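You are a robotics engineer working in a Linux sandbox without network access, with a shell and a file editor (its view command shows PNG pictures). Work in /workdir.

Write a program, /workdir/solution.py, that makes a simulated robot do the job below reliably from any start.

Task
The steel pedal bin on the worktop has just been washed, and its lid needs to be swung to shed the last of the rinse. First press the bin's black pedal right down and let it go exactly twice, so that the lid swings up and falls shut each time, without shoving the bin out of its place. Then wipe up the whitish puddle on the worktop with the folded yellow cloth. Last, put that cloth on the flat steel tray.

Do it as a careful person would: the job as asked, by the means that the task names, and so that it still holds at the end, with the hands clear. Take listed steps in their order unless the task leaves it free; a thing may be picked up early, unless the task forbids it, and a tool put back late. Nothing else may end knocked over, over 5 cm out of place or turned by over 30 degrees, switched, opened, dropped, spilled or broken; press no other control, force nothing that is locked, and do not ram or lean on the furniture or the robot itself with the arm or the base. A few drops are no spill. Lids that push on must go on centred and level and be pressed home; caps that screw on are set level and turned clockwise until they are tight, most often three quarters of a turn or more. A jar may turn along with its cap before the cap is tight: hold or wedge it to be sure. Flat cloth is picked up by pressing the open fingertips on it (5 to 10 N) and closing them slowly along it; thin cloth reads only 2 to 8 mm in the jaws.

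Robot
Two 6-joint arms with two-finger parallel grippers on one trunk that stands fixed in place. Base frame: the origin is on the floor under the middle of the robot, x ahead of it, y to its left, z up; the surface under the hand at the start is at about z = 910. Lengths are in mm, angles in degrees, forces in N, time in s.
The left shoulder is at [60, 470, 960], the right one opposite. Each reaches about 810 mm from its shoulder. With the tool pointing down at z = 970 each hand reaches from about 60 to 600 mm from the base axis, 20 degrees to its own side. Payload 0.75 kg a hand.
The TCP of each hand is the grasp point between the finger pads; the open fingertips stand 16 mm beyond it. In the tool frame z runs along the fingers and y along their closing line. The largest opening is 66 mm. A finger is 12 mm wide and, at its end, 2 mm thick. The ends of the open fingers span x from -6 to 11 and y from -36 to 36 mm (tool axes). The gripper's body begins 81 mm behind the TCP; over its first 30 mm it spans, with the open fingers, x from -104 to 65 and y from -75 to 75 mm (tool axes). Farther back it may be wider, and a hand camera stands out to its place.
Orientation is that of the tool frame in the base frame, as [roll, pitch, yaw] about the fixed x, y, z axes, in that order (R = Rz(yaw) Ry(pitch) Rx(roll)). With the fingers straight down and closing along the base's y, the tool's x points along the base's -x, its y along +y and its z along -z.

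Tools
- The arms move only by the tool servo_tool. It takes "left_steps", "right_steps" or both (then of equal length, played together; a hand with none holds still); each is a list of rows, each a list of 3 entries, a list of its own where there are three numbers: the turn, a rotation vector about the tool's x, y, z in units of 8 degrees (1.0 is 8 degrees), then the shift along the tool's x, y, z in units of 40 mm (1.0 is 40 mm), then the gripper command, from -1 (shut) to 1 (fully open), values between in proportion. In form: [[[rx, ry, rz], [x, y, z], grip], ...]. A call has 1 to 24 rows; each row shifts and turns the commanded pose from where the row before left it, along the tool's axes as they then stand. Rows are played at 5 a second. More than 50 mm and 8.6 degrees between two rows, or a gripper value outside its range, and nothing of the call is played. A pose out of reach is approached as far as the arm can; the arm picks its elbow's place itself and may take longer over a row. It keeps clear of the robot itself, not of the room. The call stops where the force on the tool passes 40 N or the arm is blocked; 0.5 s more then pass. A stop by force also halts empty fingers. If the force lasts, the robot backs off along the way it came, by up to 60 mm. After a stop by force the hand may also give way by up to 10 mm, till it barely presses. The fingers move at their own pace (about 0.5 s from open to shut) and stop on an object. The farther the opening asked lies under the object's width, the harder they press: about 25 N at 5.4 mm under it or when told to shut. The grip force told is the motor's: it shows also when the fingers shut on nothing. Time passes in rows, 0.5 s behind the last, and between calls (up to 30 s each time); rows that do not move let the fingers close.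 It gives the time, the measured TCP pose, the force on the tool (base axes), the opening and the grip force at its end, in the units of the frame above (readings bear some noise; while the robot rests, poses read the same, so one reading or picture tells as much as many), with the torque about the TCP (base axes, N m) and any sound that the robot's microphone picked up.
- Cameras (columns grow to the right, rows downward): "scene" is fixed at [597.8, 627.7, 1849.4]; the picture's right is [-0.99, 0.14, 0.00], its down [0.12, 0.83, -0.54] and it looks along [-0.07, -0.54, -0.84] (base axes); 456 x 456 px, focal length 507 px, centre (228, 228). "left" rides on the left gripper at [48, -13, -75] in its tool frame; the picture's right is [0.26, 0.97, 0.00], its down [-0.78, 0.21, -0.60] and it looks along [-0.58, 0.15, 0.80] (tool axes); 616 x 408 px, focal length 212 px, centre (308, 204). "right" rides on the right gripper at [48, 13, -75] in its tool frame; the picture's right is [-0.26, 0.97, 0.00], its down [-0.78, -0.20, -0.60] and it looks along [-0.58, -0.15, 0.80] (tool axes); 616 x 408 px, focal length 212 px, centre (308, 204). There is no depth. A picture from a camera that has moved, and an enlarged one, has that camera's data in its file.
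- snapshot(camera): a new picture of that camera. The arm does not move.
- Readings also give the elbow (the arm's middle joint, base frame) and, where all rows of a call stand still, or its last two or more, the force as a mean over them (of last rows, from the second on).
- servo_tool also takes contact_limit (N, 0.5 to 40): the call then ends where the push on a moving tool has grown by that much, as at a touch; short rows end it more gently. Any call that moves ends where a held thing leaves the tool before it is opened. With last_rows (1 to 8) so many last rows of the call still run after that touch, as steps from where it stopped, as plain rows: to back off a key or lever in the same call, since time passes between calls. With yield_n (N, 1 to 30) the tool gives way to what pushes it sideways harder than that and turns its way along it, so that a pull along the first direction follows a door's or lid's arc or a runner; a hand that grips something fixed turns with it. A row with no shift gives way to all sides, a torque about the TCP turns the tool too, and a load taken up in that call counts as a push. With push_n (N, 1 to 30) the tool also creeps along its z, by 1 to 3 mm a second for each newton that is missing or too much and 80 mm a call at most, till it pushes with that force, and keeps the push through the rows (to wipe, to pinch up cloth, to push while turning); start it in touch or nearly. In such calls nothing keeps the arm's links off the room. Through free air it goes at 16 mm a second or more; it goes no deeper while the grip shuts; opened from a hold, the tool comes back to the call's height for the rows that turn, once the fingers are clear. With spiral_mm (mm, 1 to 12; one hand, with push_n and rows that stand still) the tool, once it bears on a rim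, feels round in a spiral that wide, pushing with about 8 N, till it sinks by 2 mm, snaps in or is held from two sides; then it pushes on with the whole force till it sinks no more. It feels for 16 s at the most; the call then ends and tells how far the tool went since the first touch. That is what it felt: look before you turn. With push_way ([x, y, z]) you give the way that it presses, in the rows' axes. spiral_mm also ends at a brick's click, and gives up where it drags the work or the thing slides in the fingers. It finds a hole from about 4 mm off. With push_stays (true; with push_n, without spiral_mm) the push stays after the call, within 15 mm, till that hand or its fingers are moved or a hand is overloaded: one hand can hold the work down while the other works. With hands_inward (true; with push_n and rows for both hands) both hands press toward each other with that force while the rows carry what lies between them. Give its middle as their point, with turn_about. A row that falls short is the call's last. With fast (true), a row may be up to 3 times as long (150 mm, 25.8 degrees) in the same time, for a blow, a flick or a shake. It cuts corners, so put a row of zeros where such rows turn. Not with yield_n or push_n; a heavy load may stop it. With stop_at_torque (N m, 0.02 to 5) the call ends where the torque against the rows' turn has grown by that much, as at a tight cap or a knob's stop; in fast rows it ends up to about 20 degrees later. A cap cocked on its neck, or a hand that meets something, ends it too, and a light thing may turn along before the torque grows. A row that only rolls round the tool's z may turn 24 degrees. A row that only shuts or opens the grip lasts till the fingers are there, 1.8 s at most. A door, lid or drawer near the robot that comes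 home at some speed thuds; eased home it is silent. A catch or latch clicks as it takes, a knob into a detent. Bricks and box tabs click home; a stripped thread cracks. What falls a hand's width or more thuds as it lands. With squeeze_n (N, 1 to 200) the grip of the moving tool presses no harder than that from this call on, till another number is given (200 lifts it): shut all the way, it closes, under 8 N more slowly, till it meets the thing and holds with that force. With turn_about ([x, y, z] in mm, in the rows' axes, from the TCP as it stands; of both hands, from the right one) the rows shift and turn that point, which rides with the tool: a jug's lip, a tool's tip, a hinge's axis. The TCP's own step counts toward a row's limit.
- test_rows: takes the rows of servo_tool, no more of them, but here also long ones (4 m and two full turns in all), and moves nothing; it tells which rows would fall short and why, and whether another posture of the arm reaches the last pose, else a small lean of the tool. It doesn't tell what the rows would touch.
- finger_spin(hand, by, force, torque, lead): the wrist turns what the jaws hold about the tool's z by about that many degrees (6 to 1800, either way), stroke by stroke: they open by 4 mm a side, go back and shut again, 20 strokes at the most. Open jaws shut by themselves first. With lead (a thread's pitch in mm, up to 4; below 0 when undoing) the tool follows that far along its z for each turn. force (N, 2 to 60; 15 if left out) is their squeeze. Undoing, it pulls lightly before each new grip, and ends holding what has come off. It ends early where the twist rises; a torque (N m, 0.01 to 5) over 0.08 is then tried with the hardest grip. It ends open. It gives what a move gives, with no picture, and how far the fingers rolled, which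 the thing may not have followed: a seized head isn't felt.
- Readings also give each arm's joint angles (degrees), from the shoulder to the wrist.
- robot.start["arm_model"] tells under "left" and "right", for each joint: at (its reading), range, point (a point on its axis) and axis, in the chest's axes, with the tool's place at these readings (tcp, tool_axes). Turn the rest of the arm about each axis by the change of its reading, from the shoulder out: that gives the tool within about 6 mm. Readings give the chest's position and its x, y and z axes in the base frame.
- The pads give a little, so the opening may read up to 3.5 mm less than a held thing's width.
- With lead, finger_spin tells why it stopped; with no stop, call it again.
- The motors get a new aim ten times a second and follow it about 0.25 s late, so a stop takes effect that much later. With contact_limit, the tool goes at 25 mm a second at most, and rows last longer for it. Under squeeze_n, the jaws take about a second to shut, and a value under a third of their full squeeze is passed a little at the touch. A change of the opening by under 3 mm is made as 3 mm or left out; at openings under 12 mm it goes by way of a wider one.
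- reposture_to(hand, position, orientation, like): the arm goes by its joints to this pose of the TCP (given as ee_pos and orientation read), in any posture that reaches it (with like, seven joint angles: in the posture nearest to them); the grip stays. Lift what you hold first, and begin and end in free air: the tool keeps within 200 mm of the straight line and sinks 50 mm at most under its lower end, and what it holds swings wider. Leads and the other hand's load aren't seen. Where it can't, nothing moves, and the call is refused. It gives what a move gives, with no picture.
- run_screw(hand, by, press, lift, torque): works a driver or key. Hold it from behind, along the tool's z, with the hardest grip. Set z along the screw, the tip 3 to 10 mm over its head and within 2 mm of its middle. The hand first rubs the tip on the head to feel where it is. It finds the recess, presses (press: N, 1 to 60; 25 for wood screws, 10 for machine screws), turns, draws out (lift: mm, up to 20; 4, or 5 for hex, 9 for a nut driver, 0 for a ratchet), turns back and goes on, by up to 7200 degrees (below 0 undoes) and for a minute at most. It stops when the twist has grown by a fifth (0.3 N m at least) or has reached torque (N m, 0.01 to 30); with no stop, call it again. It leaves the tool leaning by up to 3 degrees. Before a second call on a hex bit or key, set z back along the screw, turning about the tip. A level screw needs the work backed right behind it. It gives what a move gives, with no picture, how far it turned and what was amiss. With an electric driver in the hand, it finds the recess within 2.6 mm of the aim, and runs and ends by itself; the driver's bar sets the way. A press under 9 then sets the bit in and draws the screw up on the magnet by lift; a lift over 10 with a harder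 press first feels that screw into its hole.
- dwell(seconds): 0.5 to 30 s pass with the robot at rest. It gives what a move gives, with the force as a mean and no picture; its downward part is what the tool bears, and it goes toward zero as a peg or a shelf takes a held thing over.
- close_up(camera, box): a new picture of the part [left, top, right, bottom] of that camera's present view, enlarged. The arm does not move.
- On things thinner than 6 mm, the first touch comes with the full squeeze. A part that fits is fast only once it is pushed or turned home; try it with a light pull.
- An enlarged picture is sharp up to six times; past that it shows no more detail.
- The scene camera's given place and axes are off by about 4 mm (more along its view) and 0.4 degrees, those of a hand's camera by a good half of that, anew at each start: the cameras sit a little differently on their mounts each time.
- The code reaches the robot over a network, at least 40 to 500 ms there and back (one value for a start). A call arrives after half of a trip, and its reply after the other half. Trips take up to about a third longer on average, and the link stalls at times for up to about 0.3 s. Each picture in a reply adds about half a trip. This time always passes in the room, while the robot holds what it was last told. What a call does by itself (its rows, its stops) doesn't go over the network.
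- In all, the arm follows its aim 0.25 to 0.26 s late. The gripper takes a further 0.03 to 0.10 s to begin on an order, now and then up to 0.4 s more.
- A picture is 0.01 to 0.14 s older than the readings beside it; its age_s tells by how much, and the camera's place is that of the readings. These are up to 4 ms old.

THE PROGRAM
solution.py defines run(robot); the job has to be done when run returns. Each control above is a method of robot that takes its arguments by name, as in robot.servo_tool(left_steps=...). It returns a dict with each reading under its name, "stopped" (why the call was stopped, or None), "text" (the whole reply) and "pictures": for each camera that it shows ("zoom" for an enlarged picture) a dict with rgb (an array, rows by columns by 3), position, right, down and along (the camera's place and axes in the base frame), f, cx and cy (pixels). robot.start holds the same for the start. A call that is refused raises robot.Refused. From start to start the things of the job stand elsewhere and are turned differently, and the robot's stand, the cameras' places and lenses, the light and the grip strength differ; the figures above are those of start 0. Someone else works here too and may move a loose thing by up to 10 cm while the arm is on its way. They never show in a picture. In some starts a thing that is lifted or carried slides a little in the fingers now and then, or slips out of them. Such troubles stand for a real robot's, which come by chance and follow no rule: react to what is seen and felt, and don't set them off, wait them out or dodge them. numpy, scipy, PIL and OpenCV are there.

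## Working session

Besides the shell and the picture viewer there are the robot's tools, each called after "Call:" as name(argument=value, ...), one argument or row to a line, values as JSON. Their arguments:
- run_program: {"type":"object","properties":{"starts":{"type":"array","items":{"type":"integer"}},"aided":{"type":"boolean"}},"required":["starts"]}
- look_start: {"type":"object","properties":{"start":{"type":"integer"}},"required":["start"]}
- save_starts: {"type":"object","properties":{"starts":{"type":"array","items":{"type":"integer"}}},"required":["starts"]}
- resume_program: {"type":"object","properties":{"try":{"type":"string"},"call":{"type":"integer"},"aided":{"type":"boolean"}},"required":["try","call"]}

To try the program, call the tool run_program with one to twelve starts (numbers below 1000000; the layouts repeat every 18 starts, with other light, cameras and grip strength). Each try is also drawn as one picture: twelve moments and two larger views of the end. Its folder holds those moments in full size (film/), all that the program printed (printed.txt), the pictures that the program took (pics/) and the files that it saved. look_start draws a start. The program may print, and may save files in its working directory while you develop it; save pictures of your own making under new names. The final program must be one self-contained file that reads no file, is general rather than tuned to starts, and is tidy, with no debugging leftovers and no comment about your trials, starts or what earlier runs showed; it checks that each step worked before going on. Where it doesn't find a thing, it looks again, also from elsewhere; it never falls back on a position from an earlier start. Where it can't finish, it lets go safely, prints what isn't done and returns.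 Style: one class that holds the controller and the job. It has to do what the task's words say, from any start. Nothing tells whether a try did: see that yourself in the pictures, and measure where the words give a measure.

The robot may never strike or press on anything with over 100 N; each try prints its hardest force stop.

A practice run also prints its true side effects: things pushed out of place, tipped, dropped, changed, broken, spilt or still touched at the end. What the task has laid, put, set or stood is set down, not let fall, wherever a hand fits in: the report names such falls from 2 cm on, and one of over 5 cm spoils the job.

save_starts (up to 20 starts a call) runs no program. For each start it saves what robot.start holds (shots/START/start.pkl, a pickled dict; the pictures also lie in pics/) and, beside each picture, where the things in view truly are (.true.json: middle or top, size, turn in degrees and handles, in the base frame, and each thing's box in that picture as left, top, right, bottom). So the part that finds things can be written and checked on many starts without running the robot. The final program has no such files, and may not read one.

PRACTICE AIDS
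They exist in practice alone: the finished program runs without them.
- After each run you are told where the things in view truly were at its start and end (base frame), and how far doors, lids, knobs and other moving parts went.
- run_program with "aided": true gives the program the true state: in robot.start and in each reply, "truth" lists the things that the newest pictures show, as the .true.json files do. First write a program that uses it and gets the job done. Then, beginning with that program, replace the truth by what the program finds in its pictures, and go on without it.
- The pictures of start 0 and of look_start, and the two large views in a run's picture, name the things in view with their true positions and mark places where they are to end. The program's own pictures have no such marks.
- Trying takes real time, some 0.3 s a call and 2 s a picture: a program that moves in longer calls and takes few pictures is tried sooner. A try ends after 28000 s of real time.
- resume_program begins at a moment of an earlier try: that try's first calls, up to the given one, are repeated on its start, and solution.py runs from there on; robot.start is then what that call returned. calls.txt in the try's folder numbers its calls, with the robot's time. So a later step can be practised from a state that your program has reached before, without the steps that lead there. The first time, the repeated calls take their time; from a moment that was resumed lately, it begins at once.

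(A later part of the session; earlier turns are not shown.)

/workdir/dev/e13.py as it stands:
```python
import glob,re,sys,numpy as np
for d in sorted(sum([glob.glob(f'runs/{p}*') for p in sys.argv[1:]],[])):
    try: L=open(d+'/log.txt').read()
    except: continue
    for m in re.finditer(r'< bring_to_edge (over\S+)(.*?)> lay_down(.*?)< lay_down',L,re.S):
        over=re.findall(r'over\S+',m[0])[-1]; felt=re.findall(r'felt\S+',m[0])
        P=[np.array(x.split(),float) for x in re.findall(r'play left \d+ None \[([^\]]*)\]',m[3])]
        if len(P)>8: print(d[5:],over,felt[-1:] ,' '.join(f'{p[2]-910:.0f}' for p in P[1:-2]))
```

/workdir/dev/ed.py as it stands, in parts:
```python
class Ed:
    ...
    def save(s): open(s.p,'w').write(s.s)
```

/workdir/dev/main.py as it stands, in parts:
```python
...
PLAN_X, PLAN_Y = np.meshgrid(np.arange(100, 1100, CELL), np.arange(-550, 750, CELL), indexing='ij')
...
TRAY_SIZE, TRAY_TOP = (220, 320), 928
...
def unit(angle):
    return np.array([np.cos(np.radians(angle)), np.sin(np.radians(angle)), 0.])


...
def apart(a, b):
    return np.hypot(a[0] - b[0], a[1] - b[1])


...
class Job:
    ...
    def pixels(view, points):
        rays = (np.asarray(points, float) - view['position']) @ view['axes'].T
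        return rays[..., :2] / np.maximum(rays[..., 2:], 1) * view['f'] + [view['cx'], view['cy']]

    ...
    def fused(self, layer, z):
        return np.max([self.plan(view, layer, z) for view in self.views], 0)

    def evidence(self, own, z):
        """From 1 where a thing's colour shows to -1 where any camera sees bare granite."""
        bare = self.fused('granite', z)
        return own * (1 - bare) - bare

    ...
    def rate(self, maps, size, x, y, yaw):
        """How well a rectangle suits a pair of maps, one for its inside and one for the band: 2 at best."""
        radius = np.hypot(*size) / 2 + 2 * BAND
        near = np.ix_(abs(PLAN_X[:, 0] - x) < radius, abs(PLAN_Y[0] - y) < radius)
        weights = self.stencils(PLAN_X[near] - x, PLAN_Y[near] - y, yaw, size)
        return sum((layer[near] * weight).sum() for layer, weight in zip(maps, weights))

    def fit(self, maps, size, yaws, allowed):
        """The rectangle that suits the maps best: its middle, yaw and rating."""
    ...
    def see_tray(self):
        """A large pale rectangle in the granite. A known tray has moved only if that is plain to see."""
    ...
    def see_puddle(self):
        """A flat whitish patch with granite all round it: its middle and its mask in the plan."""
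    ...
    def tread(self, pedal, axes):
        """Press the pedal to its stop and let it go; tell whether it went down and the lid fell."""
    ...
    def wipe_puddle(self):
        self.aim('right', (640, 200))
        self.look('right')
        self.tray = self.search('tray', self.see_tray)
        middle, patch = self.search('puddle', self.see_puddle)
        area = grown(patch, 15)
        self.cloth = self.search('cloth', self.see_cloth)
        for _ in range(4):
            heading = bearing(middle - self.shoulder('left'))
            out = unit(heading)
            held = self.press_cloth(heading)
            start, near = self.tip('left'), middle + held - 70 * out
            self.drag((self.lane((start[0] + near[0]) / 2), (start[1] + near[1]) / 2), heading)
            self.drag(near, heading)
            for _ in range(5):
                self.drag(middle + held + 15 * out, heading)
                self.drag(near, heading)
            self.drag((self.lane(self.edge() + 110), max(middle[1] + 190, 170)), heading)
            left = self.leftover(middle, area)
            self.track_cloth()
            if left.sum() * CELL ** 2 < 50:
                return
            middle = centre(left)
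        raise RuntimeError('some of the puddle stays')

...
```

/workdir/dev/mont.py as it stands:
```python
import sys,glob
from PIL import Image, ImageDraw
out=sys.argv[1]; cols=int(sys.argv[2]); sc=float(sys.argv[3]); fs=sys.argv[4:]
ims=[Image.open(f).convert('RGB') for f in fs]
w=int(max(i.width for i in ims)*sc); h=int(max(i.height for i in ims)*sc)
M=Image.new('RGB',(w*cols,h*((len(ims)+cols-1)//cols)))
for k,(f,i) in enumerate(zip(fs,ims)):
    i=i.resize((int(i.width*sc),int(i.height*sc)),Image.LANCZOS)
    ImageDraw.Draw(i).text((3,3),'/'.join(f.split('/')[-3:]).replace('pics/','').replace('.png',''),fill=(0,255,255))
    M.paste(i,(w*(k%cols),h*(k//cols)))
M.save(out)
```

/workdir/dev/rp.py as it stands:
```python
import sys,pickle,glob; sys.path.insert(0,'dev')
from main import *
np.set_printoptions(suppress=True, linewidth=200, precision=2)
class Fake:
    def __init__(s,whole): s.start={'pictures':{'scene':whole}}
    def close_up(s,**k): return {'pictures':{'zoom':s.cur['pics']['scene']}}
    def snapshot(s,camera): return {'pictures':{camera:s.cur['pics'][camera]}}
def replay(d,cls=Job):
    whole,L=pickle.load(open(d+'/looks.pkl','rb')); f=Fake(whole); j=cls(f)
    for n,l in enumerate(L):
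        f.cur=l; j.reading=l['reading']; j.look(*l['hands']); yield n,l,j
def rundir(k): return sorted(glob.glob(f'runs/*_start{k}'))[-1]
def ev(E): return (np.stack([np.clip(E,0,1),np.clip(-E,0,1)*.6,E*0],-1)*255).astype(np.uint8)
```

Call:
run_program(
  starts=[124,125,126,127,128,129,130,131,132,133,134,135],
)

```text
start 124: the program ran to its end; ended at 207 s after 124 calls; force stops 0; side effects: none; picture: runs/029_start124/film.png
truly, at the start (base frame, mm): pedal middle [550.0, -150.0, 949.0], turned to -0.0 degrees (shut 0.0, open 6.0); folded cleaning cloth middle [461.0, 230.0, 920.0], turned 152.0 degrees; steel serving tray middle [792.0, 289.0, 919.0], turned -162.0 degrees; microwave door middle [527.0, -914.0, 1064.0], turned to 0.0 degrees (shut 0.0, open 100.0); cutlery drawer middle [553.0, -776.0, 757.0], slid to 0.0 (shut 0.0, open 360.0)
truly, at the end (base frame, mm): pedal middle [550.0, -150.0, 949.0], turned to -0.0 degrees (shut 0.0, open 6.0); folded cleaning cloth middle [793.0, 283.0, 924.0], turned -173.0 degrees; steel serving tray middle [792.0, 289.0, 919.0], turned -162.0 degrees; rubbing alcohol bottle cap middle [760.0, 540.0, 1103.0], turned -95.0 degrees; rubbing alcohol bottle middle [760.0, 540.0, 1009.0], turned -95.0 degrees; pedal bin lid middle [699.0, -150.0, 1273.0], turned to -0.0 degrees (shut 0.0, open 94.0); pedal bin middle [700.0, -150.0, 1082.0], turned -90.0 degrees
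truly, parts that move: pedal turns from 0 (shut) to 6 (open) degrees: -0 at the start, -0 to 6.5 on the way, -0 at the end; microwave door turns from 0 (shut) to 100 (open) degrees: 0 at the start, 0 to 0 on the way, 0 at the end; cutlery drawer slides from 0 (shut) to 360 (open) mm: 0 at the start, 0 to 0 on the way, 0 at the end; pedal bin lid turns from 0 (shut) to 94 (open) degrees: -0 at the start, -0 to 48.8 on the way, -0 at the end
Done: the lid swung twice, the puddle is wiped up and the cloth lies on the tray.
tread:ct tread:ct press930 left0 press931 over35/-10 felt19 w22 share1.00 looks14 t205

start 125: the program ran to its end; ended at 162 s after 127 calls; force stops 0; side effects: none; picture: runs/029_start125/film.png
truly, at the start (base frame, mm): pedal middle [550.0, -200.0, 949.0], turned to -0.0 degrees (shut 0.0, open 6.0); folded cleaning cloth middle [407.0, 271.0, 920.0], turned -107.0 degrees; steel serving tray middle [736.0, 291.0, 919.0], turned -92.0 degrees; microwave door middle [527.0, -964.0, 1064.0], turned to 0.0 degrees (shut 0.0, open 100.0); cutlery drawer middle [553.0, -826.0, 757.0], slid to 0.0 (shut 0.0, open 360.0)
truly, at the end (base frame, mm): pedal middle [550.0, -200.0, 949.0], turned to -0.0 degrees (shut 0.0, open 6.0); folded cleaning cloth middle [743.0, 289.0, 924.0], turned -93.0 degrees; steel serving tray middle [736.0, 291.0, 919.0], turned -92.0 degrees; rubbing alcohol bottle cap middle [760.0, 504.0, 1103.0], turned -95.0 degrees; rubbing alcohol bottle middle [760.0, 504.0, 1009.0], turned -95.0 degrees; pedal bin lid middle [699.0, -200.0, 1273.0], turned to -0.0 degrees (shut 0.0, open 94.0); pedal bin middle [700.0, -200.0, 1082.0], turned -90.0 degrees
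truly, parts that move: pedal turns from 0 (shut) to 6 (open) degrees: -0 at the start, -0 to 6.5 on the way, -0 at the end; microwave door turns from 0 (shut) to 100 (open) degrees: 0 at the start, 0 to 0 on the way, 0 at the end; cutlery drawer slides from 0 (shut) to 360 (open) mm: 0 at the start, 0 to 0 on the way, 0 at the end; towel drawer slides from 0 (shut) to 360 (open) mm: 0 at the start, 0 to 0 on the way, 0 at the end; pedal bin lid turns from 0 (shut) to 94 (open) degrees: -0 at the start, -0 to 45.6 on the way, -0 at the end
Done: the lid swung twice, the puddle is wiped up and the cloth lies on the tray.
tread:ct tread:ct press930 left0 press931 over36/-9 felt18 w21 share1.00 looks14 t161

start 126: the program ran to its end; ended at 190 s after 121 calls; force stops 0; side effects: none; picture: runs/029_start126/film.png
truly, at the start (base frame, mm): pedal middle [550.0, -150.0, 949.0], turned to -0.0 degrees (shut 0.0, open 6.0); folded cleaning cloth middle [476.0, 197.0, 920.0], turned -95.0 degrees; steel serving tray middle [747.0, 191.0, 919.0], turned -169.0 degrees; microwave door middle [527.0, -914.0, 1064.0], turned to 0.0 degrees (shut 0.0, open 100.0); cutlery drawer middle [553.0, -776.0, 757.0], slid to 0.0 (shut 0.0, open 360.0); towel drawer middle [453.0, 400.0, 757.0], slid to 0.0 (shut 0.0, open 360.0)
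truly, at the end (base frame, mm): pedal middle [550.0, -150.0, 949.0], turned to -0.0 degrees (shut 0.0, open 6.0); folded cleaning cloth middle [755.0, 199.0, 924.0], turned -88.0 degrees; steel serving tray middle [747.0, 191.0, 919.0], turned -169.0 degrees; pedal bin lid middle [699.0, -150.0, 1273.0], turned to -0.0 degrees (shut 0.0, open 94.0); rubbing alcohol bottle cap middle [851.0, 460.0, 1103.0], turned -95.0 degrees; rubbing alcohol bottle middle [851.0, 460.0, 1009.0], turned -95.0 degrees; pedal bin middle [700.0, -150.0, 1082.0], turned -90.0 degrees
truly, parts that move: pedal turns from 0 (shut) to 6 (open) degrees: -0 at the start, -0 to 6.5 on the way, -0 at the end; microwave door turns from 0 (shut) to 100 (open) degrees: 0 at the start, 0 to 0 on the way, 0 at the end; cutlery drawer slides from 0 (shut) to 360 (open) mm: 0 at the start, 0 to 0 on the way, 0 at the end; towel drawer slides from 0 (shut) to 360 (open) mm: 0 at the start, 0 to 0 on the way, 0 at the end; pedal bin lid turns from 0 (shut) to 94 (open) degrees: -0 at the start, -0 to 41.4 on the way, -0 at the end; gadget drawer slides from 0 (shut) to 360 (open) mm: 0 at the start, 0 to 0 on the way, 0 at the end
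Done: the lid swung twice, the puddle is wiped up and the cloth lies on the tray.
tread:ct tread:ct press932 left0 press932 over36/-9 felt9 w21 share1.00 looks14 t188

start 127: the program ran to its end; ended at 209 s after 136 calls; force stops 0; side effects: none; picture: runs/029_start127/film.png
truly, at the start (base frame, mm): pedal middle [550.0, -150.0, 949.0], turned to -0.0 degrees (shut 0.0, open 6.0); folded cleaning cloth middle [403.0, 472.0, 920.0], turned 57.0 degrees; steel serving tray middle [725.0, 248.0, 919.0], turned 175.0 degrees; microwave door middle [528.0, -913.0, 1064.0], turned to 0.0 degrees (shut 0.0, open 100.0); cutlery drawer middle [553.0, -776.0, 757.0], slid to 0.0 (shut 0.0, open 360.0)
truly, at the end (base frame, mm): pedal middle [550.0, -150.0, 949.0], turned to -0.0 degrees (shut 0.0, open 6.0); folded cleaning cloth middle [730.0, 243.0, 924.0], turned 85.0 degrees; steel serving tray middle [725.0, 248.0, 919.0], turned 175.0 degrees; pedal bin lid middle [699.0, -150.0, 1273.0], turned to -0.0 degrees (shut 0.0, open 94.0); rubbing alcohol bottle cap middle [760.0, 582.0, 1103.0], turned -95.0 degrees; rubbing alcohol bottle middle [760.0, 582.0, 1009.0], turned -95.0 degrees; pedal bin middle [700.0, -150.0, 1082.0], turned -90.0 degrees
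truly, parts that move: pedal turns from 0 (shut) to 6 (open) degrees: -0 at the start, -0 to 6.5 on the way, -0 at the end; microwave door turns from 0 (shut) to 100 (open) degrees: 0 at the start, 0 to 0 on the way, 0 at the end; cutlery drawer slides from 0 (shut) to 360 (open) mm: 0 at the start, 0 to 0 on the way, 0 at the end; pedal bin lid turns from 0 (shut) to 94 (open) degrees: -0 at the start, -0 to 43.1 on the way, -0 at the end
Done: the lid swung twice, the puddle is wiped up and the cloth lies on the tray.
tread:ct tread:ct press929 left0 press928 press929 over37/-6 felt12 w21 share1.00 looks16 t208

start 128: the program ran to its end; ended at 194 s after 131 calls; force stops 0; side effects: none; picture: runs/029_start128/film.png
truly, at the start (base frame, mm): pedal middle [550.0, -200.0, 949.0], turned to -0.0 degrees (shut 0.0, open 6.0); folded cleaning cloth middle [476.0, 196.0, 920.0], turned -168.0 degrees; steel serving tray middle [760.0, 236.0, 919.0], turned 90.0 degrees; microwave door middle [527.0, -964.0, 1064.0], turned to 0.0 degrees (shut 0.0, open 100.0); cutlery drawer middle [553.0, -826.0, 757.0], slid to 0.0 (shut 0.0, open 360.0)
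truly, at the end (base frame, mm): pedal middle [550.0, -200.0, 949.0], turned to -0.0 degrees (shut 0.0, open 6.0); folded cleaning cloth middle [752.0, 232.0, 924.0], turned 179.0 degrees; steel serving tray middle [760.0, 236.0, 919.0], turned 90.0 degrees; pedal bin lid middle [699.0, -200.0, 1273.0], turned to -0.0 degrees (shut 0.0, open 94.0); rubbing alcohol bottle cap middle [942.0, 410.0, 1103.0], turned -95.0 degrees; pedal bin middle [700.0, -200.0, 1082.0], turned -90.0 degrees; rubbing alcohol bottle middle [942.0, 410.0, 1009.0], turned -95.0 degrees
truly, parts that move: pedal turns from 0 (shut) to 6 (open) degrees: -0 at the start, -0 to 6.5 on the way, -0 at the end; microwave door turns from 0 (shut) to 100 (open) degrees: 0 at the start, 0 to 0 on the way, 0 at the end; cutlery drawer slides from 0 (shut) to 360 (open) mm: 0 at the start, 0 to 0 on the way, 0 at the end; pedal bin lid turns from 0 (shut) to 94 (open) degrees: -0 at the start, -0 to 43.5 on the way, -0 at the end
Done: the lid swung twice, the puddle is wiped up and the cloth lies on the tray.
tread:ct tread:ct press931 left0 press931 over35/-1 felt21 w19 share1.00 looks14 t193

start 129: the program ran to its end; ended at 198 s after 138 calls; force stops 0; side effects: none; picture: runs/029_start129/film.png
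truly, at the start (base frame, mm): pedal middle [550.0, -150.0, 949.0], turned to -0.0 degrees (shut 0.0, open 6.0); folded cleaning cloth middle [349.0, 312.0, 920.0], turned -45.0 degrees; steel serving tray middle [694.0, 225.0, 919.0], turned 77.0 degrees; microwave door middle [528.0, -913.0, 1064.0], turned to 0.0 degrees (shut 0.0, open 100.0); cutlery drawer middle [553.0, -776.0, 757.0], slid to 0.0 (shut 0.0, open 360.0)
truly, at the end (base frame, mm): pedal middle [550.0, -150.0, 949.0], turned to -0.0 degrees (shut 0.0, open 6.0); folded cleaning cloth middle [697.0, 225.0, 924.0], turned -14.0 degrees; steel serving tray middle [694.0, 225.0, 919.0], turned 77.0 degrees; rubbing alcohol bottle cap middle [760.0, 491.0, 1103.0], turned -95.0 degrees; pedal bin lid middle [699.0, -150.0, 1273.0], turned to -0.0 degrees (shut 0.0, open 94.0); rubbing alcohol bottle middle [760.0, 491.0, 1009.0], turned -95.0 degrees; pedal bin middle [700.0, -150.0, 1082.0], turned -90.0 degrees
truly, parts that move: pedal turns from 0 (shut) to 6 (open) degrees: -0 at the start, -0 to 6.5 on the way, -0 at the end; microwave door turns from 0 (shut) to 100 (open) degrees: 0 at the start, 0 to 0 on the way, 0 at the end; cutlery drawer slides from 0 (shut) to 360 (open) mm: 0 at the start, 0 to 0 on the way, 0 at the end; towel drawer slides from 0 (shut) to 360 (open) mm: 0 at the start, 0 to 0 on the way, 0 at the end; pedal bin lid turns from 0 (shut) to 94 (open) degrees: -0 at the start, -0 to 43.2 on the way, -0 at the end; gadget drawer slides from 0 (shut) to 360 (open) mm: 0 at the start, 0 to 0 on the way, 0 at the end
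Done: the lid swung twice, the puddle is wiped up and the cloth lies on the tray.
tread:ct tread:ct press930 left0 press929 press929 over35/-5 felt14 w21 share1.00 looks16 t197

start 130: the program ran to its end; ended at 186 s after 125 calls; force stops 0; side effects: none; picture: runs/029_start130/film.png
truly, at the start (base frame, mm): pedal middle [550.0, -150.0, 949.0], turned to -0.0 degrees (shut 0.0, open 6.0); folded cleaning cloth middle [455.0, 241.0, 920.0], turned -2.0 degrees; steel serving tray middle [756.0, 249.0, 919.0], turned -78.0 degrees; microwave door middle [527.0, -914.0, 1064.0], turned to 0.0 degrees (shut 0.0, open 100.0); cutlery drawer middle [553.0, -776.0, 757.0], slid to 0.0 (shut 0.0, open 360.0)
truly, at the end (base frame, mm): pedal middle [550.0, -150.0, 949.0], turned to -0.0 degrees (shut 0.0, open 6.0); folded cleaning cloth middle [754.0, 268.0, 924.0], turned 12.0 degrees; steel serving tray middle [756.0, 249.0, 919.0], turned -78.0 degrees; pedal bin lid middle [699.0, -150.0, 1273.0], turned to -0.0 degrees (shut 0.0, open 94.0); rubbing alcohol bottle cap middle [885.0, 460.0, 1103.0], turned -95.0 degrees; rubbing alcohol bottle middle [885.0, 460.0, 1009.0], turned -95.0 degrees; pedal bin middle [700.0, -150.0, 1082.0], turned -90.0 degrees
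truly, parts that move: pedal turns from 0 (shut) to 6 (open) degrees: -0 at the start, -0 to 6.5 on the way, -0 at the end; microwave door turns from 0 (shut) to 100 (open) degrees: 0 at the start, 0 to 0 on the way, 0 at the end; cutlery drawer slides from 0 (shut) to 360 (open) mm: 0 at the start, 0 to 0 on the way, 0 at the end; towel drawer slides from 0 (shut) to 360 (open) mm: 0 at the start, 0 to 0 on the way, 0 at the end; pedal bin lid turns from 0 (shut) to 94 (open) degrees: -0 at the start, -0 to 49.2 on the way, -0 at the end
Done: the lid swung twice, the puddle is wiped up and the cloth lies on the tray.
tread:ct tread:ct press932 left0 press932 over37/-0 felt24 w20 share1.00 looks14 t184

start 131: the program ran to its end; ended at 181 s after 132 calls; force stops 0; side effects: none; picture: runs/029_start131/film.png
truly, at the start (base frame, mm): pedal middle [550.0, -200.0, 949.0], turned to -0.0 degrees (shut 0.0, open 6.0); folded cleaning cloth middle [403.0, 357.0, 920.0], turned 145.0 degrees; steel serving tray middle [769.0, 223.0, 919.0], turned -84.0 degrees; microwave door middle [528.0, -963.0, 1064.0], turned to 0.0 degrees (shut 0.0, open 100.0); cutlery drawer middle [553.0, -826.0, 757.0], slid to 0.0 (shut 0.0, open 360.0)
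truly, at the end (base frame, mm): pedal middle [550.0, -200.0, 949.0], turned to -0.0 degrees (shut 0.0, open 6.0); folded cleaning cloth middle [770.0, 217.0, 924.0], turned -173.0 degrees; steel serving tray middle [769.0, 223.0, 919.0], turned -84.0 degrees; rubbing alcohol bottle cap middle [760.0, 471.0, 1103.0], turned -95.0 degrees; rubbing alcohol bottle middle [760.0, 471.0, 1009.0], turned -95.0 degrees; pedal bin lid middle [699.0, -200.0, 1273.0], turned to -0.0 degrees (shut 0.0, open 94.0); pedal bin middle [700.0, -200.0, 1082.0], turned -90.0 degrees
truly, parts that move: pedal turns from 0 (shut) to 6 (open) degrees: -0 at the start, -0 to 6.5 on the way, -0 at the end; microwave door turns from 0 (shut) to 100 (open) degrees: 0 at the start, 0 to 0 on the way, 0 at the end; cutlery drawer slides from 0 (shut) to 360 (open) mm: 0 at the start, 0 to 0 on the way, 0 at the end; pedal bin lid turns from 0 (shut) to 94 (open) degrees: -0 at the start, -0 to 46.4 on the way, -0 at the end
Done: the lid swung twice, the puddle is wiped up and the cloth lies on the tray.
tread:ct tread:ct press930 left0 press931 over35/-10 felt12 w22 share1.00 looks17 t180

start 132: the program ran to its end; ended at 158 s after 130 calls; force stops 0; side effects: none; picture: runs/029_start132/film.png
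truly, at the start (base frame, mm): pedal middle [600.0, -300.0, 949.0], turned to -0.0 degrees (shut 0.0, open 6.0); folded cleaning cloth middle [391.0, 216.0, 920.0], turned 24.0 degrees; steel serving tray middle [726.0, 161.0, 919.0], turned -24.0 degrees; microwave door middle [577.0, -1064.0, 1064.0], turned to 0.0 degrees (shut 0.0, open 100.0); towel drawer middle [503.0, 250.0, 757.0], slid to 0.0 (shut 0.0, open 360.0)
truly, at the end (base frame, mm): pedal middle [600.0, -300.0, 949.0], turned to -0.0 degrees (shut 0.0, open 6.0); folded cleaning cloth middle [728.0, 159.0, 924.0], turned -25.0 degrees; steel serving tray middle [726.0, 161.0, 919.0], turned -24.0 degrees; rubbing alcohol bottle cap middle [810.0, 472.0, 1103.0], turned -95.0 degrees; rubbing alcohol bottle middle [810.0, 472.0, 1009.0], turned -95.0 degrees; pedal bin lid middle [749.0, -300.0, 1273.0], turned to -0.0 degrees (shut 0.0, open 94.0)
truly, parts that move: pedal turns from 0 (shut) to 6 (open) degrees: -0 at the start, -0 to 6.5 on the way, -0 at the end; microwave door turns from 0 (shut) to 100 (open) degrees: 0 at the start, 0 to 0 on the way, 0 at the end; towel drawer slides from 0 (shut) to 360 (open) mm: 0 at the start, 0 to 0 on the way, 0 at the end; pedal bin lid turns from 0 (shut) to 94 (open) degrees: -0 at the start, -0 to 44.8 on the way, -0 at the end
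Done: the lid swung twice, the puddle is wiped up and the cloth lies on the tray.
tread:ct tread:ct press931 left0 press931 over27/6 felt9 w21 share1.00 looks17 t157

start 133: the program ran to its end; ended at 167 s after 124 calls; force stops 0; side effects: none; picture: runs/029_start133/film.png
truly, at the start (base frame, mm): pedal middle [550.0, -150.0, 949.0], turned to -0.0 degrees (shut 0.0, open 6.0); folded cleaning cloth middle [394.0, 301.0, 920.0], turned -86.0 degrees; steel serving tray middle [711.0, 205.0, 919.0], turned -5.0 degrees; microwave door middle [527.0, -914.0, 1064.0], turned to 0.0 degrees (shut 0.0, open 100.0); cutlery drawer middle [553.0, -776.0, 757.0], slid to 0.0 (shut 0.0, open 360.0); towel drawer middle [453.0, 400.0, 757.0], slid to 0.0 (shut 0.0, open 360.0)
truly, at the end (base frame, mm): pedal middle [550.0, -150.0, 949.0], turned to -0.0 degrees (shut 0.0, open 6.0); folded cleaning cloth middle [722.0, 204.0, 924.0], turned -96.0 degrees; steel serving tray middle [711.0, 205.0, 919.0], turned -5.0 degrees; rubbing alcohol bottle cap middle [814.0, 460.0, 1103.0], turned -95.0 degrees; pedal bin lid middle [699.0, -150.0, 1273.0], turned to -0.0 degrees (shut 0.0, open 94.0); rubbing alcohol bottle middle [814.0, 460.0, 1009.0], turned -95.0 degrees; pedal bin middle [700.0, -150.0, 1082.0], turned -90.0 degrees; towel drawer middle [453.0, 400.0, 757.0], slid to 0.0 (shut 0.0, open 360.0)
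truly, parts that move: pedal turns from 0 (shut) to 6 (open) degrees: -0 at the start, -0 to 6.5 on the way, -0 at the end; microwave door turns from 0 (shut) to 100 (open) degrees: 0 at the start, 0 to 0 on the way, 0 at the end; cutlery drawer slides from 0 (shut) to 360 (open) mm: 0 at the start, 0 to 0 on the way, 0 at the end; towel drawer slides from 0 (shut) to 360 (open) mm: 0 at the start, 0 to 0 on the way, 0 at the end; pedal bin lid turns from 0 (shut) to 94 (open) degrees: -0 at the start, -0 to 41.5 on the way, -0 at the end; gadget drawer slides from 0 (shut) to 360 (open) mm: 0 at the start, 0 to 0 on the way, 0 at the end
Done: the lid swung twice, the puddle is wiped up and the cloth lies on the tray.
tread:ct tread:ct press929 left0 press930 over30/3 felt8 w21 share1.00 looks14 t166

start 134: the program ran to its end; ended at 184 s after 126 calls; force stops 0; side effects: none; picture: runs/029_start134/film.png
truly, at the start (base frame, mm): pedal middle [550.0, -150.0, 949.0], turned to -0.0 degrees (shut 0.0, open 6.0); folded cleaning cloth middle [404.0, 372.0, 920.0], turned 171.0 degrees; steel serving tray middle [773.0, 237.0, 919.0], turned 61.0 degrees; microwave door middle [528.0, -913.0, 1064.0], turned to 0.0 degrees (shut 0.0, open 100.0); cutlery drawer middle [553.0, -776.0, 757.0], slid to 0.0 (shut 0.0, open 360.0); towel drawer middle [453.0, 400.0, 757.0], slid to 0.0 (shut 0.0, open 360.0)
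truly, at the end (base frame, mm): pedal middle [550.0, -150.0, 949.0], turned to -0.0 degrees (shut 0.0, open 6.0); folded cleaning cloth middle [776.0, 232.0, 924.0], turned 154.0 degrees; steel serving tray middle [773.0, 237.0, 919.0], turned 61.0 degrees; rubbing alcohol bottle cap middle [828.0, 460.0, 1103.0], turned -95.0 degrees; pedal bin lid middle [699.0, -150.0, 1273.0], turned to -0.0 degrees (shut 0.0, open 94.0); rubbing alcohol bottle middle [828.0, 460.0, 1009.0], turned -95.0 degrees; pedal bin middle [700.0, -150.0, 1082.0], turned -90.0 degrees
truly, parts that move: pedal turns from 0 (shut) to 6 (open) degrees: -0 at the start, -0 to 6.5 on the way, -0 at the end; microwave door turns from 0 (shut) to 100 (open) degrees: 0 at the start, 0 to 0 on the way, 0 at the end; cutlery drawer slides from 0 (shut) to 360 (open) mm: 0 at the start, 0 to 0 on the way, 0 at the end; towel drawer slides from 0 (shut) to 360 (open) mm: 0 at the start, 0 to 0 on the way, 0 at the end; pedal bin lid turns from 0 (shut) to 94 (open) degrees: -0 at the start, -0 to 40.7 on the way, -0 at the end; gadget drawer slides from 0 (shut) to 360 (open) mm: 0 at the start, 0 to 0 on the way, 0 at the end
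Done: the lid swung twice, the puddle is wiped up and the cloth lies on the tray.
tread:ct tread:ct press932 left0 press931 over32/-2 felt17 w22 share1.00 looks14 t183

start 135: the program ran to its end; ended at 164 s after 126 calls; force stops 0; side effects: none; picture: runs/029_start135/film.png
truly, at the start (base frame, mm): pedal middle [550.0, -200.0, 949.0], turned to -0.0 degrees (shut 0.0, open 6.0); folded cleaning cloth middle [399.0, 177.0, 920.0], turned 157.0 degrees; steel serving tray middle [777.0, 233.0, 919.0], turned -155.0 degrees; microwave door middle [528.0, -963.0, 1064.0], turned to 0.0 degrees (shut 0.0, open 100.0); cutlery drawer middle [553.0, -826.0, 757.0], slid to 0.0 (shut 0.0, open 360.0)
truly, at the end (base frame, mm): pedal middle [550.0, -200.0, 949.0], turned to -0.0 degrees (shut 0.0, open 6.0); folded cleaning cloth middle [776.0, 230.0, 924.0], turned -173.0 degrees; steel serving tray middle [777.0, 233.0, 919.0], turned -155.0 degrees; rubbing alcohol bottle cap middle [760.0, 477.0, 1103.0], turned -95.0 degrees; rubbing alcohol bottle middle [760.0, 477.0, 1009.0], turned -95.0 degrees; pedal bin lid middle [699.0, -200.0, 1273.0], turned to -0.0 degrees (shut 0.0, open 94.0); pedal bin middle [700.0, -200.0, 1082.0], turned -90.0 degrees
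truly, parts that move: pedal turns from 0 (shut) to 6 (open) degrees: -0 at the start, -0 to 6.5 on the way, -0 at the end; microwave door turns from 0 (shut) to 100 (open) degrees: 0 at the start, 0 to 0 on the way, 0 at the end; cutlery drawer slides from 0 (shut) to 360 (open) mm: 0 at the start, 0 to 0 on the way, 0 at the end; pedal bin lid turns from 0 (shut) to 94 (open) degrees: -0 at the start, -0 to 45.5 on the way, -0 at the end
Done: the lid swung twice, the puddle is wiped up and the cloth lies on the tray.
tread:ct tread:ct press930 left0 press929 over37/-10 felt13 w22 share1.00 looks14 t163
```

```bash
cd /workdir && python dev/e13.py 029; sed -n '/> tread/,/< tread/p' runs/029_start124/log.txt | sed "s/{.*}//" | head -32; head -32 runs/029_start124/calls.txt | tr '\n' ';'
cat > dev/e14.py <<'E'
import sys; sys.path.insert(0,'dev')
from rp import *
from PIL import Image,ImageDraw
ks=list(map(int,sys.argv[1:])); M=Image.new('RGB',(6*240,((2*len(ks)+5)//6)*240))
for m,k in enumerate(ks):
    pud=None; tiles=[]
    for n,l,j in replay(rundir(k)):
        if pud is None and 'search' in l['by'] and l['hands']==('left',):
            pud=j.see_puddle()
            if pud: bef=j.views[0]
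        if 'leftover' in l['by'] and pud: aft=j.views[0]; break
    gx,gy=np.meshgrid(np.linspace(120,-120,240),np.linspace(120,-120,240),indexing='ij')
    for q,v in enumerate((bef,aft)):
        s=j.pixels(v,np.stack([gx+pud[0][0],gy+pud[0][1],gx*0+910],-1))
        im=Image.fromarray(cv2.remap(v['rgb'],(s-.5).astype(np.float32),None,cv2.INTER_CUBIC)); ImageDraw.Draw(im).text((3,3),f'{k}',fill=(0,255,255))
        i=2*m+q; M.paste(im,(240*(i%6),240*(i//6)))
M.save('t.png')
E
python dev/e14.py 124 125 126 127 128 129 130 131 132 133 134 135
```

```text
029_start124 over35/-10 ['felt19'] 162 158 102 111 91 69 50 64 43 43
029_start125 over36/-9 ['felt18'] 166 159 100 113 89 70 49 54 50 42 42
029_start126 over36/-9 ['felt9'] 164 138 121 112 91 69 49 62 44 44
029_start127 over37/-6 ['felt12'] 161 159 97 113 91 70 49 64 43 43
029_start128 over35/-1 ['felt21'] 165 151 107 111 89 71 52 60 51 50 38
029_start129 over35/-5 ['felt14'] 163 152 107 113 91 70 49 42 41
029_start130 over37/-0 ['felt24'] 163 157 104 111 90 70 49 61 44 43
029_start131 over35/-10 ['felt12'] 163 156 104 112 91 69 50 63 43 42
029_start132 over27/6 ['felt9'] 164 161 99 112 89 71 50 61 43 43
029_start133 over30/3 ['felt8'] 164 147 107 113 90 70 49 66 43 43
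029_start134 over32/-2 ['felt17'] 162 159 99 111 90 72 48 65 41 41
029_start135 over37/-10 ['felt13'] 163 160 100 112 92 69 50 64 42 42
t13 > tread
t16     play right 4 None [ 550. -144.  968.] F [-13. -12.  -0.] w 0.0 set() 
t18     play right 1 None [ 556. -144.  969.] F [-12.  -9.  -2.] w 0.0 set() 
t19     play right 2 None [ 558. -144.  965.] F [3. 2. 7.] w 0.0 set() 
t20     play right 2 None [ 558. -143.  962.] F [ 2.  2. 13.] w 0.0 set() 
t22     play right 2 None [ 558. -142.  961.] F [-0.  1. 19.] w 0.0 set() 
t23     play right 2 None [ 558. -143.  955.] F [-1. -2. 18.] w 0.0 set() 
t24     play right 2 None [ 557. -143.  935.] F [ 9.  7. 18.] w 0.0  
t26     play right 2 None [ 557. -143.  934.] F [12. 12. 26.] w 0.0  
t28     play right 4 None [ 551. -146.  966.] F [-1. -0. -8.] w 0.0  
t29     play right 1 None [ 552. -145.  971.] F [-0. -2. -9.] w 0.0  
t32 < tread tread:ct
t32 > tread
t33     play right 1 None [ 556. -145.  975.] F [17. 16.  0.] w 0.0  
t34     play right 2 None [ 556. -145.  966.] F [12. 13.  2.] w 0.0 set() 
t36     play right 2 None [ 555. -144.  962.] F [3. 2. 3.] w 0.0 set() 
t37     play right 2 None [ 555. -144.  962.] F [-1. -3.  8.] w 0.0 set() 
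t38     play right 2 None [ 555. -144.  962.] F [-17. -15.  13.] w 0.0 set() 
t40     play right 2 None [ 556. -144.  954.] F [-16. -14.  17.] w 0.0 set() 
t41     play right 2 None [ 556. -143.  934.] F [-1.  1. 18.] w 0.0  
t42     play right 2 None [ 556. -143.  934.] F [ 0.  4. 27.] w 0.0  
t44     play right 5 None [ 553. -142.  984.] F [ 1. -1. -8.] w 0.0  
t47 < tread tread:ct
1 1.9 s servo_tool;2 4.1 s servo_tool;3 4.5 s close_up;4 5.4 s snapshot;5 8.2 s servo_tool;6 8.7 s close_up;7 9.4 s snapshot;8 12.9 s servo_tool;9 13.4 s close_up;10 14.2 s snapshot;11 16.4 s servo_tool;12 17.6 s servo_tool;13 18.9 s servo_tool;14 20.3 s servo_tool;15 21.7 s servo_tool;16 23.0 s servo_tool;17 24.5 s servo_tool;18 25.8 s servo_tool;19 27.6 s servo_tool;20 28.7 s servo_tool;21 31.7 s dwell;22 32.9 s servo_tool;23 34.2 s servo_tool;24 35.7 s servo_tool;25 37.1 s servo_tool;26 38.5 s servo_tool;27 39.9 s servo_tool;28 41.2 s servo_tool;29 42.5 s servo_tool;30 44.5 s servo_tool;31 47.4 s dwell;32 49.4 s servo_tool;
```

View /workdir/t.png

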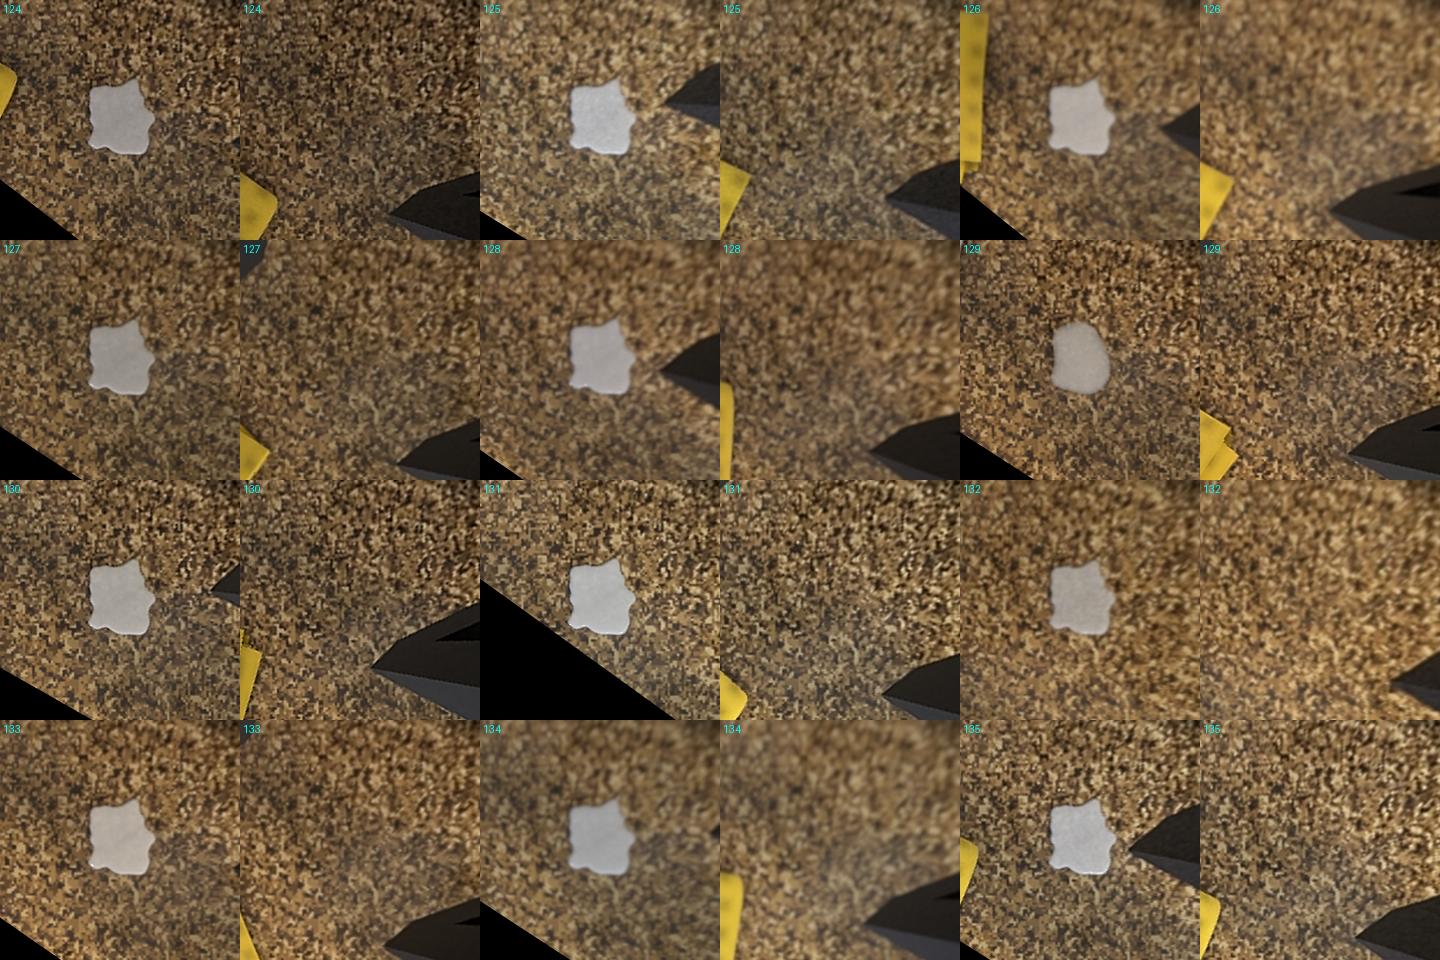

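```bash
cd /workdir && cat > solution.py <<'E'
def run(robot):
    for k in range(4):
        r=robot.snapshot(camera='scene')
        print(r.get('t'),[(x['name'],x.get('now'),x['centre']) for x in r['truth'] if 'pedal' in x['name']])
        r=robot.snapshot(camera='left')
        print(r.get('t'),[(x['name'],x.get('now'),x['centre']) for x in r['truth'] if 'pedal' in x['name']])
        robot.dwell(seconds=1)
E
```

```text
(no output)
```

Call:
resume_program(
  try="runs/029_start124",
  call=18,
  aided=true,
)

```text
start 124: the program ran to its end; ended at 39 s after 12 calls; force stops 0; side effects: bin pedal is still touched; spare rag was laid on the spill, not wiped over it; picture: runs/030_start124/film.png
truly, at the start (base frame, mm): pedal middle [550.0, -150.0, 949.0], turned to -0.0 degrees (shut 0.0, open 6.0); folded cleaning cloth middle [461.0, 230.0, 920.0], turned 152.0 degrees; steel serving tray middle [792.0, 289.0, 919.0], turned -162.0 degrees; microwave door middle [527.0, -914.0, 1064.0], turned to 0.0 degrees (shut 0.0, open 100.0); cutlery drawer middle [553.0, -776.0, 757.0], slid to 0.0 (shut 0.0, open 360.0)
truly, at the end (base frame, mm): pedal middle [551.0, -150.0, 921.0], turned to 6.5 degrees (shut 0.0, open 6.0); folded cleaning cloth middle [461.0, 230.0, 920.0], turned 152.0 degrees; steel serving tray middle [792.0, 289.0, 919.0], turned -162.0 degrees; pedal bin middle [700.0, -150.0, 1082.0], turned -90.0 degrees; rubbing alcohol bottle cap middle [760.0, 540.0, 1103.0], turned -95.0 degrees
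truly, parts that move: pedal turns from 0 (shut) to 6 (open) degrees: -0 at the start, -0 to 6.5 on the way, 6.5 at the end; microwave door turns from 0 (shut) to 100 (open) degrees: 0 at the start, 0 to 0 on the way, 0 at the end; cutlery drawer slides from 0 (shut) to 360 (open) mm: 0 at the start, 0 to 0 on the way, 0 at the end; pedal bin lid turns from 0 (shut) to 94 (open) degrees: -0 at the start, -0 to 18.1 on the way, 18.1 at the end
None [('pedal', 6.5, [551.0, -150.0, 921.0]), ('pedal bin', None, [700.0, -150.0, 1082.0])]
None [('pedal', 6.5, [551.0, -150.0, 921.0]), ('pedal bin', None, [700.0, -150.0, 1082.0])]
None [('pedal', 6.5, [551.0, -150.0, 921.0]), ('pedal bin', None, [700.0, -150.0, 1082.0])]
None [('pedal', 6.5, [551.0, -150.0, 921.0]), ('pedal bin', None, [700.0, -150.0, 1082.0])]
None [('pedal', 6.5, [551.0, -150.0, 921.0]), ('pedal bin', None, [700.0, -150.0, 1082.0])]
None [('pedal', 6.5, [551.0, -150.0, 921.0]), ('pedal bin', None, [700.0, -150.0, 1082.0])]
None [('pedal', 6.5, [551.0, -150.0, 921.0]), ('pedal bin', None, [700.0, -150.0, 1082.0])]
None [('pedal', 6.5, [551.0, -150.0, 921.0]), ('pedal bin', None, [700.0, -150.0, 1082.0])]
```

```bash
cd /workdir && ls runs/030_start124/film runs/030_start124/pics | head -40; python dev/mont.py t.png 3 1 $(ls runs/030_start124/pics/*scene.png | tail -1) $(ls runs/030_start124/pics/*left.png | tail -1) $(ls runs/030_start124/film/*.png | tail -1)
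```

```text
runs/030_start124/film:
00_0s.png
01_5s.png
02_13s.png
03_13s.png
04_19s.png
05_24s.png
06_26s.png
07_30s.png
08_33s.png
09_33s.png
10_36s.png
11_39s.png

runs/030_start124/pics:
024_scene.json
024_scene.png
025_left.json
025_left.png
027_scene.json
027_scene.png
028_left.json
028_left.png
030_scene.json
030_scene.png
031_left.json
031_left.png
033_scene.json
033_scene.png
034_left.json
034_left.png
```

View /workdir/t.png

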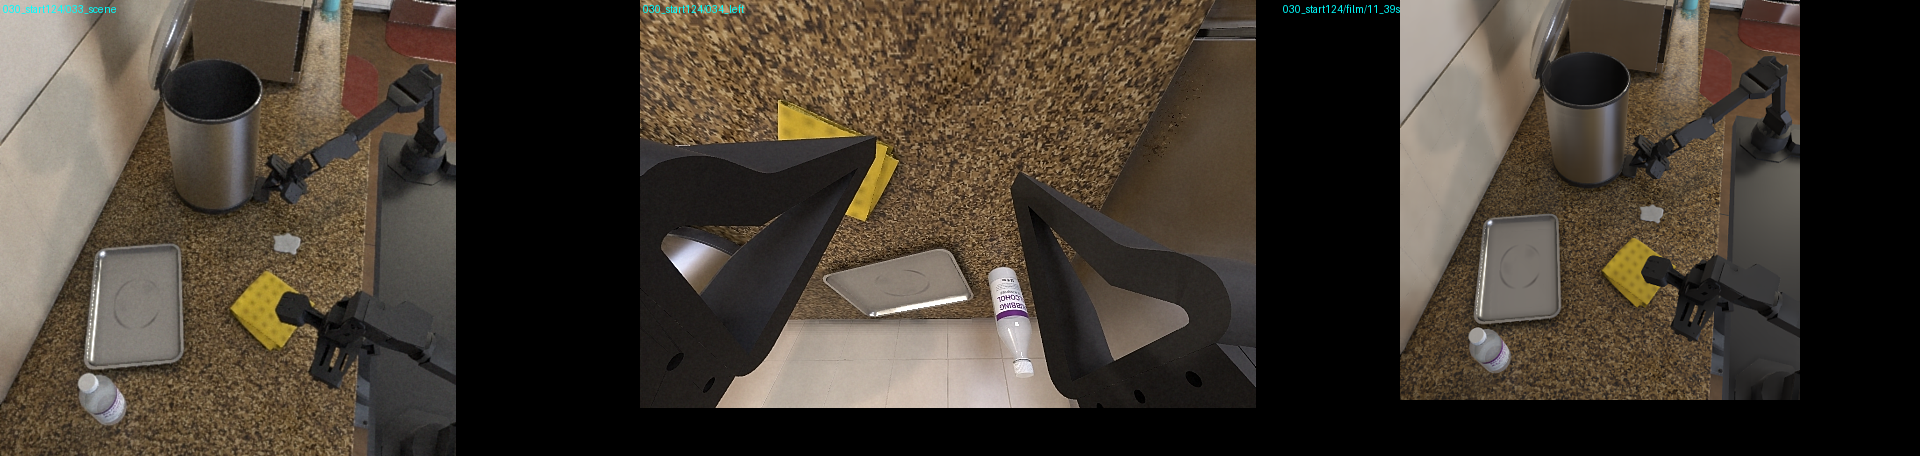

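```bash
cd /workdir && cat > dev/e15.py <<'E'
import glob,re,sys,numpy as np
seen=set(); out=[]
for d in sorted(sum([glob.glob(f'runs/{p}*') for p in sys.argv[1:]],[]))[::-1]:
    try: L=open(d+'/log.txt').read()
    except: continue
    k=int(d.split('start')[1])
    if k in seen: continue
    seen.add(k)
    m=list(re.finditer(r'> tread(.*?)< tread',L,re.S))[0]
    R=re.findall(r'play right \d+ None \[([^\]]*)\] F \[([^\]]*)\] w \S+ (\S*)',m[1])
    z=[float(r[0].split()[2]) for r in R]; f=[float(r[1].split()[2]) for r in R]
    b=int(np.argmax(f))
    out.append((z[b],k,' '.join(f"{a-954:.0f}({c:.0f}{'c' if 'c' in r[2] else ''})" for a,c,r in list(zip(z,f,R))[max(b-5,0):b+1])))
out.sort()
for o in out[:6]+out[-6:]: print(*o)
print(len(out))
E
python dev/e15.py 02
```

```text
918.0 105 -7(13) -10(17) -13(17) -20(18) -35(17c) -36(25c)
919.0 123 -7(12) -8(20) -13(21) -29(14c) -35(22c) -35(28c)
923.0 129 -2(10) -3(17) -6(21) -22(17c) -30(25c) -31(29c)
924.0 102 -1(7) -2(16) -5(16) -13(21) -30(15c) -30(24c)
924.0 111 -2(9) -2(16) -5(22) -14(22) -30(16c) -30(27c)
924.0 120 -1(9) -2(17) -7(22) -20(20c) -30(18c) -30(25c)
931.0 130 9(6) 6(14) 4(18) -8(17) -23(20c) -23(25c)
932.0 112 10(6) 6(13) 5(17) -4(20) -22(21c) -22(26c)
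932.0 119 7(13) 6(16) -2(15) -19(16c) -22(25c) -22(29c)
934.0 101 8(13) 7(19) 1(20) -13(21c) -19(25c) -20(30c)
934.0 124 11(7) 8(13) 7(19) 1(18) -19(18c) -20(26c)
935.0 106 8(14) 7(19) 2(23) -13(19c) -19(23c) -19(30c)
34
```

```bash
cd /workdir && cat > dev/e16.py <<'E'
import sys,time; sys.path.insert(0,'dev')
from rp import *
from multiprocessing import Pool
cv2.setNumThreads(1)
def one(k):
    out=[]; first=None; tt=0
    for n,l,j in replay(rundir(k)):
        if first is None:
            if 'search' in l['by']:
                first=j.tray=j.see_tray()
            continue
        if 'search' in l['by']: continue
        t=time.process_time()
        z=TRAY_TOP-2
        maps = j.evidence(np.maximum(j.fused('pale', z), j.fused('yellow', z)), z), j.fused('granite', z)
        m,yaw,r=j.fit(maps,TRAY_SIZE,range(0,180,10),apart((PLAN_X,PLAN_Y),first[0])<150)
        r0=j.rate(maps,TRAY_SIZE,*first[0][:2],first[1]); tt=time.process_time()-t
        # as if the tray had been known 80 mm off
        r1=max(j.rate(maps,TRAY_SIZE,*(first[0]+80*unit(a))[:2],first[1]) for a in (0,90,180,270))
        out.append(f"{l['by'][-1][:2]}:{r-r0:.2f}/{r-r1:.2f}"+('!' if r-r0>.25 and r>1.35 else '')+('?' if r<1.35 else ''))
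    return f'{k} '+' '.join(out)+f' {tt:.1f}s'
with Pool(4) as p:
    for s in p.map(one,list(map(int,sys.argv[1:]))): print(s)
E
nproc; time python dev/e16.py 120 121 122 123 124 125 126 127 128 129 130 131 132 133 134 135 110 111 113 115 116 117
```

```text
2multiprocessing.pool.RemoteTraceback: 
"""
Traceback (most recent call last):
  File "/workdir/dev/e16.py", line 7, in one
    for n,l,j in replay(rundir(k)):
                 ~~~~~~^^^^^^^^^^^
  File "/workdir/dev/rp.py", line 9, in replay
    whole,L=pickle.load(open(d+'/looks.pkl','rb')); f=Fake(whole); j=cls(f)
                        ~~~~^^^^^^^^^^^^^^^^^^^^^
FileNotFoundError: [Errno 2] No such file or directory: 'runs/030_start124/looks.pkl'
"""

The above exception was the direct cause of the following exception:

Traceback (most recent call last):
  File "/workdir/dev/e16.py", line 23, in <module>
    for s in p.map(one,list(map(int,sys.argv[1:]))): print(s)
             ~~~~~^^^^^^^^^^^^^^^^^^^^^^^^^^^^^^^^^
FileNotFoundError: [Errno 2] No such file or directory: 'runs/030_start124/looks.pkl'

real	1m22.147s
user	2m22.223s
sys	0m18.899s
```

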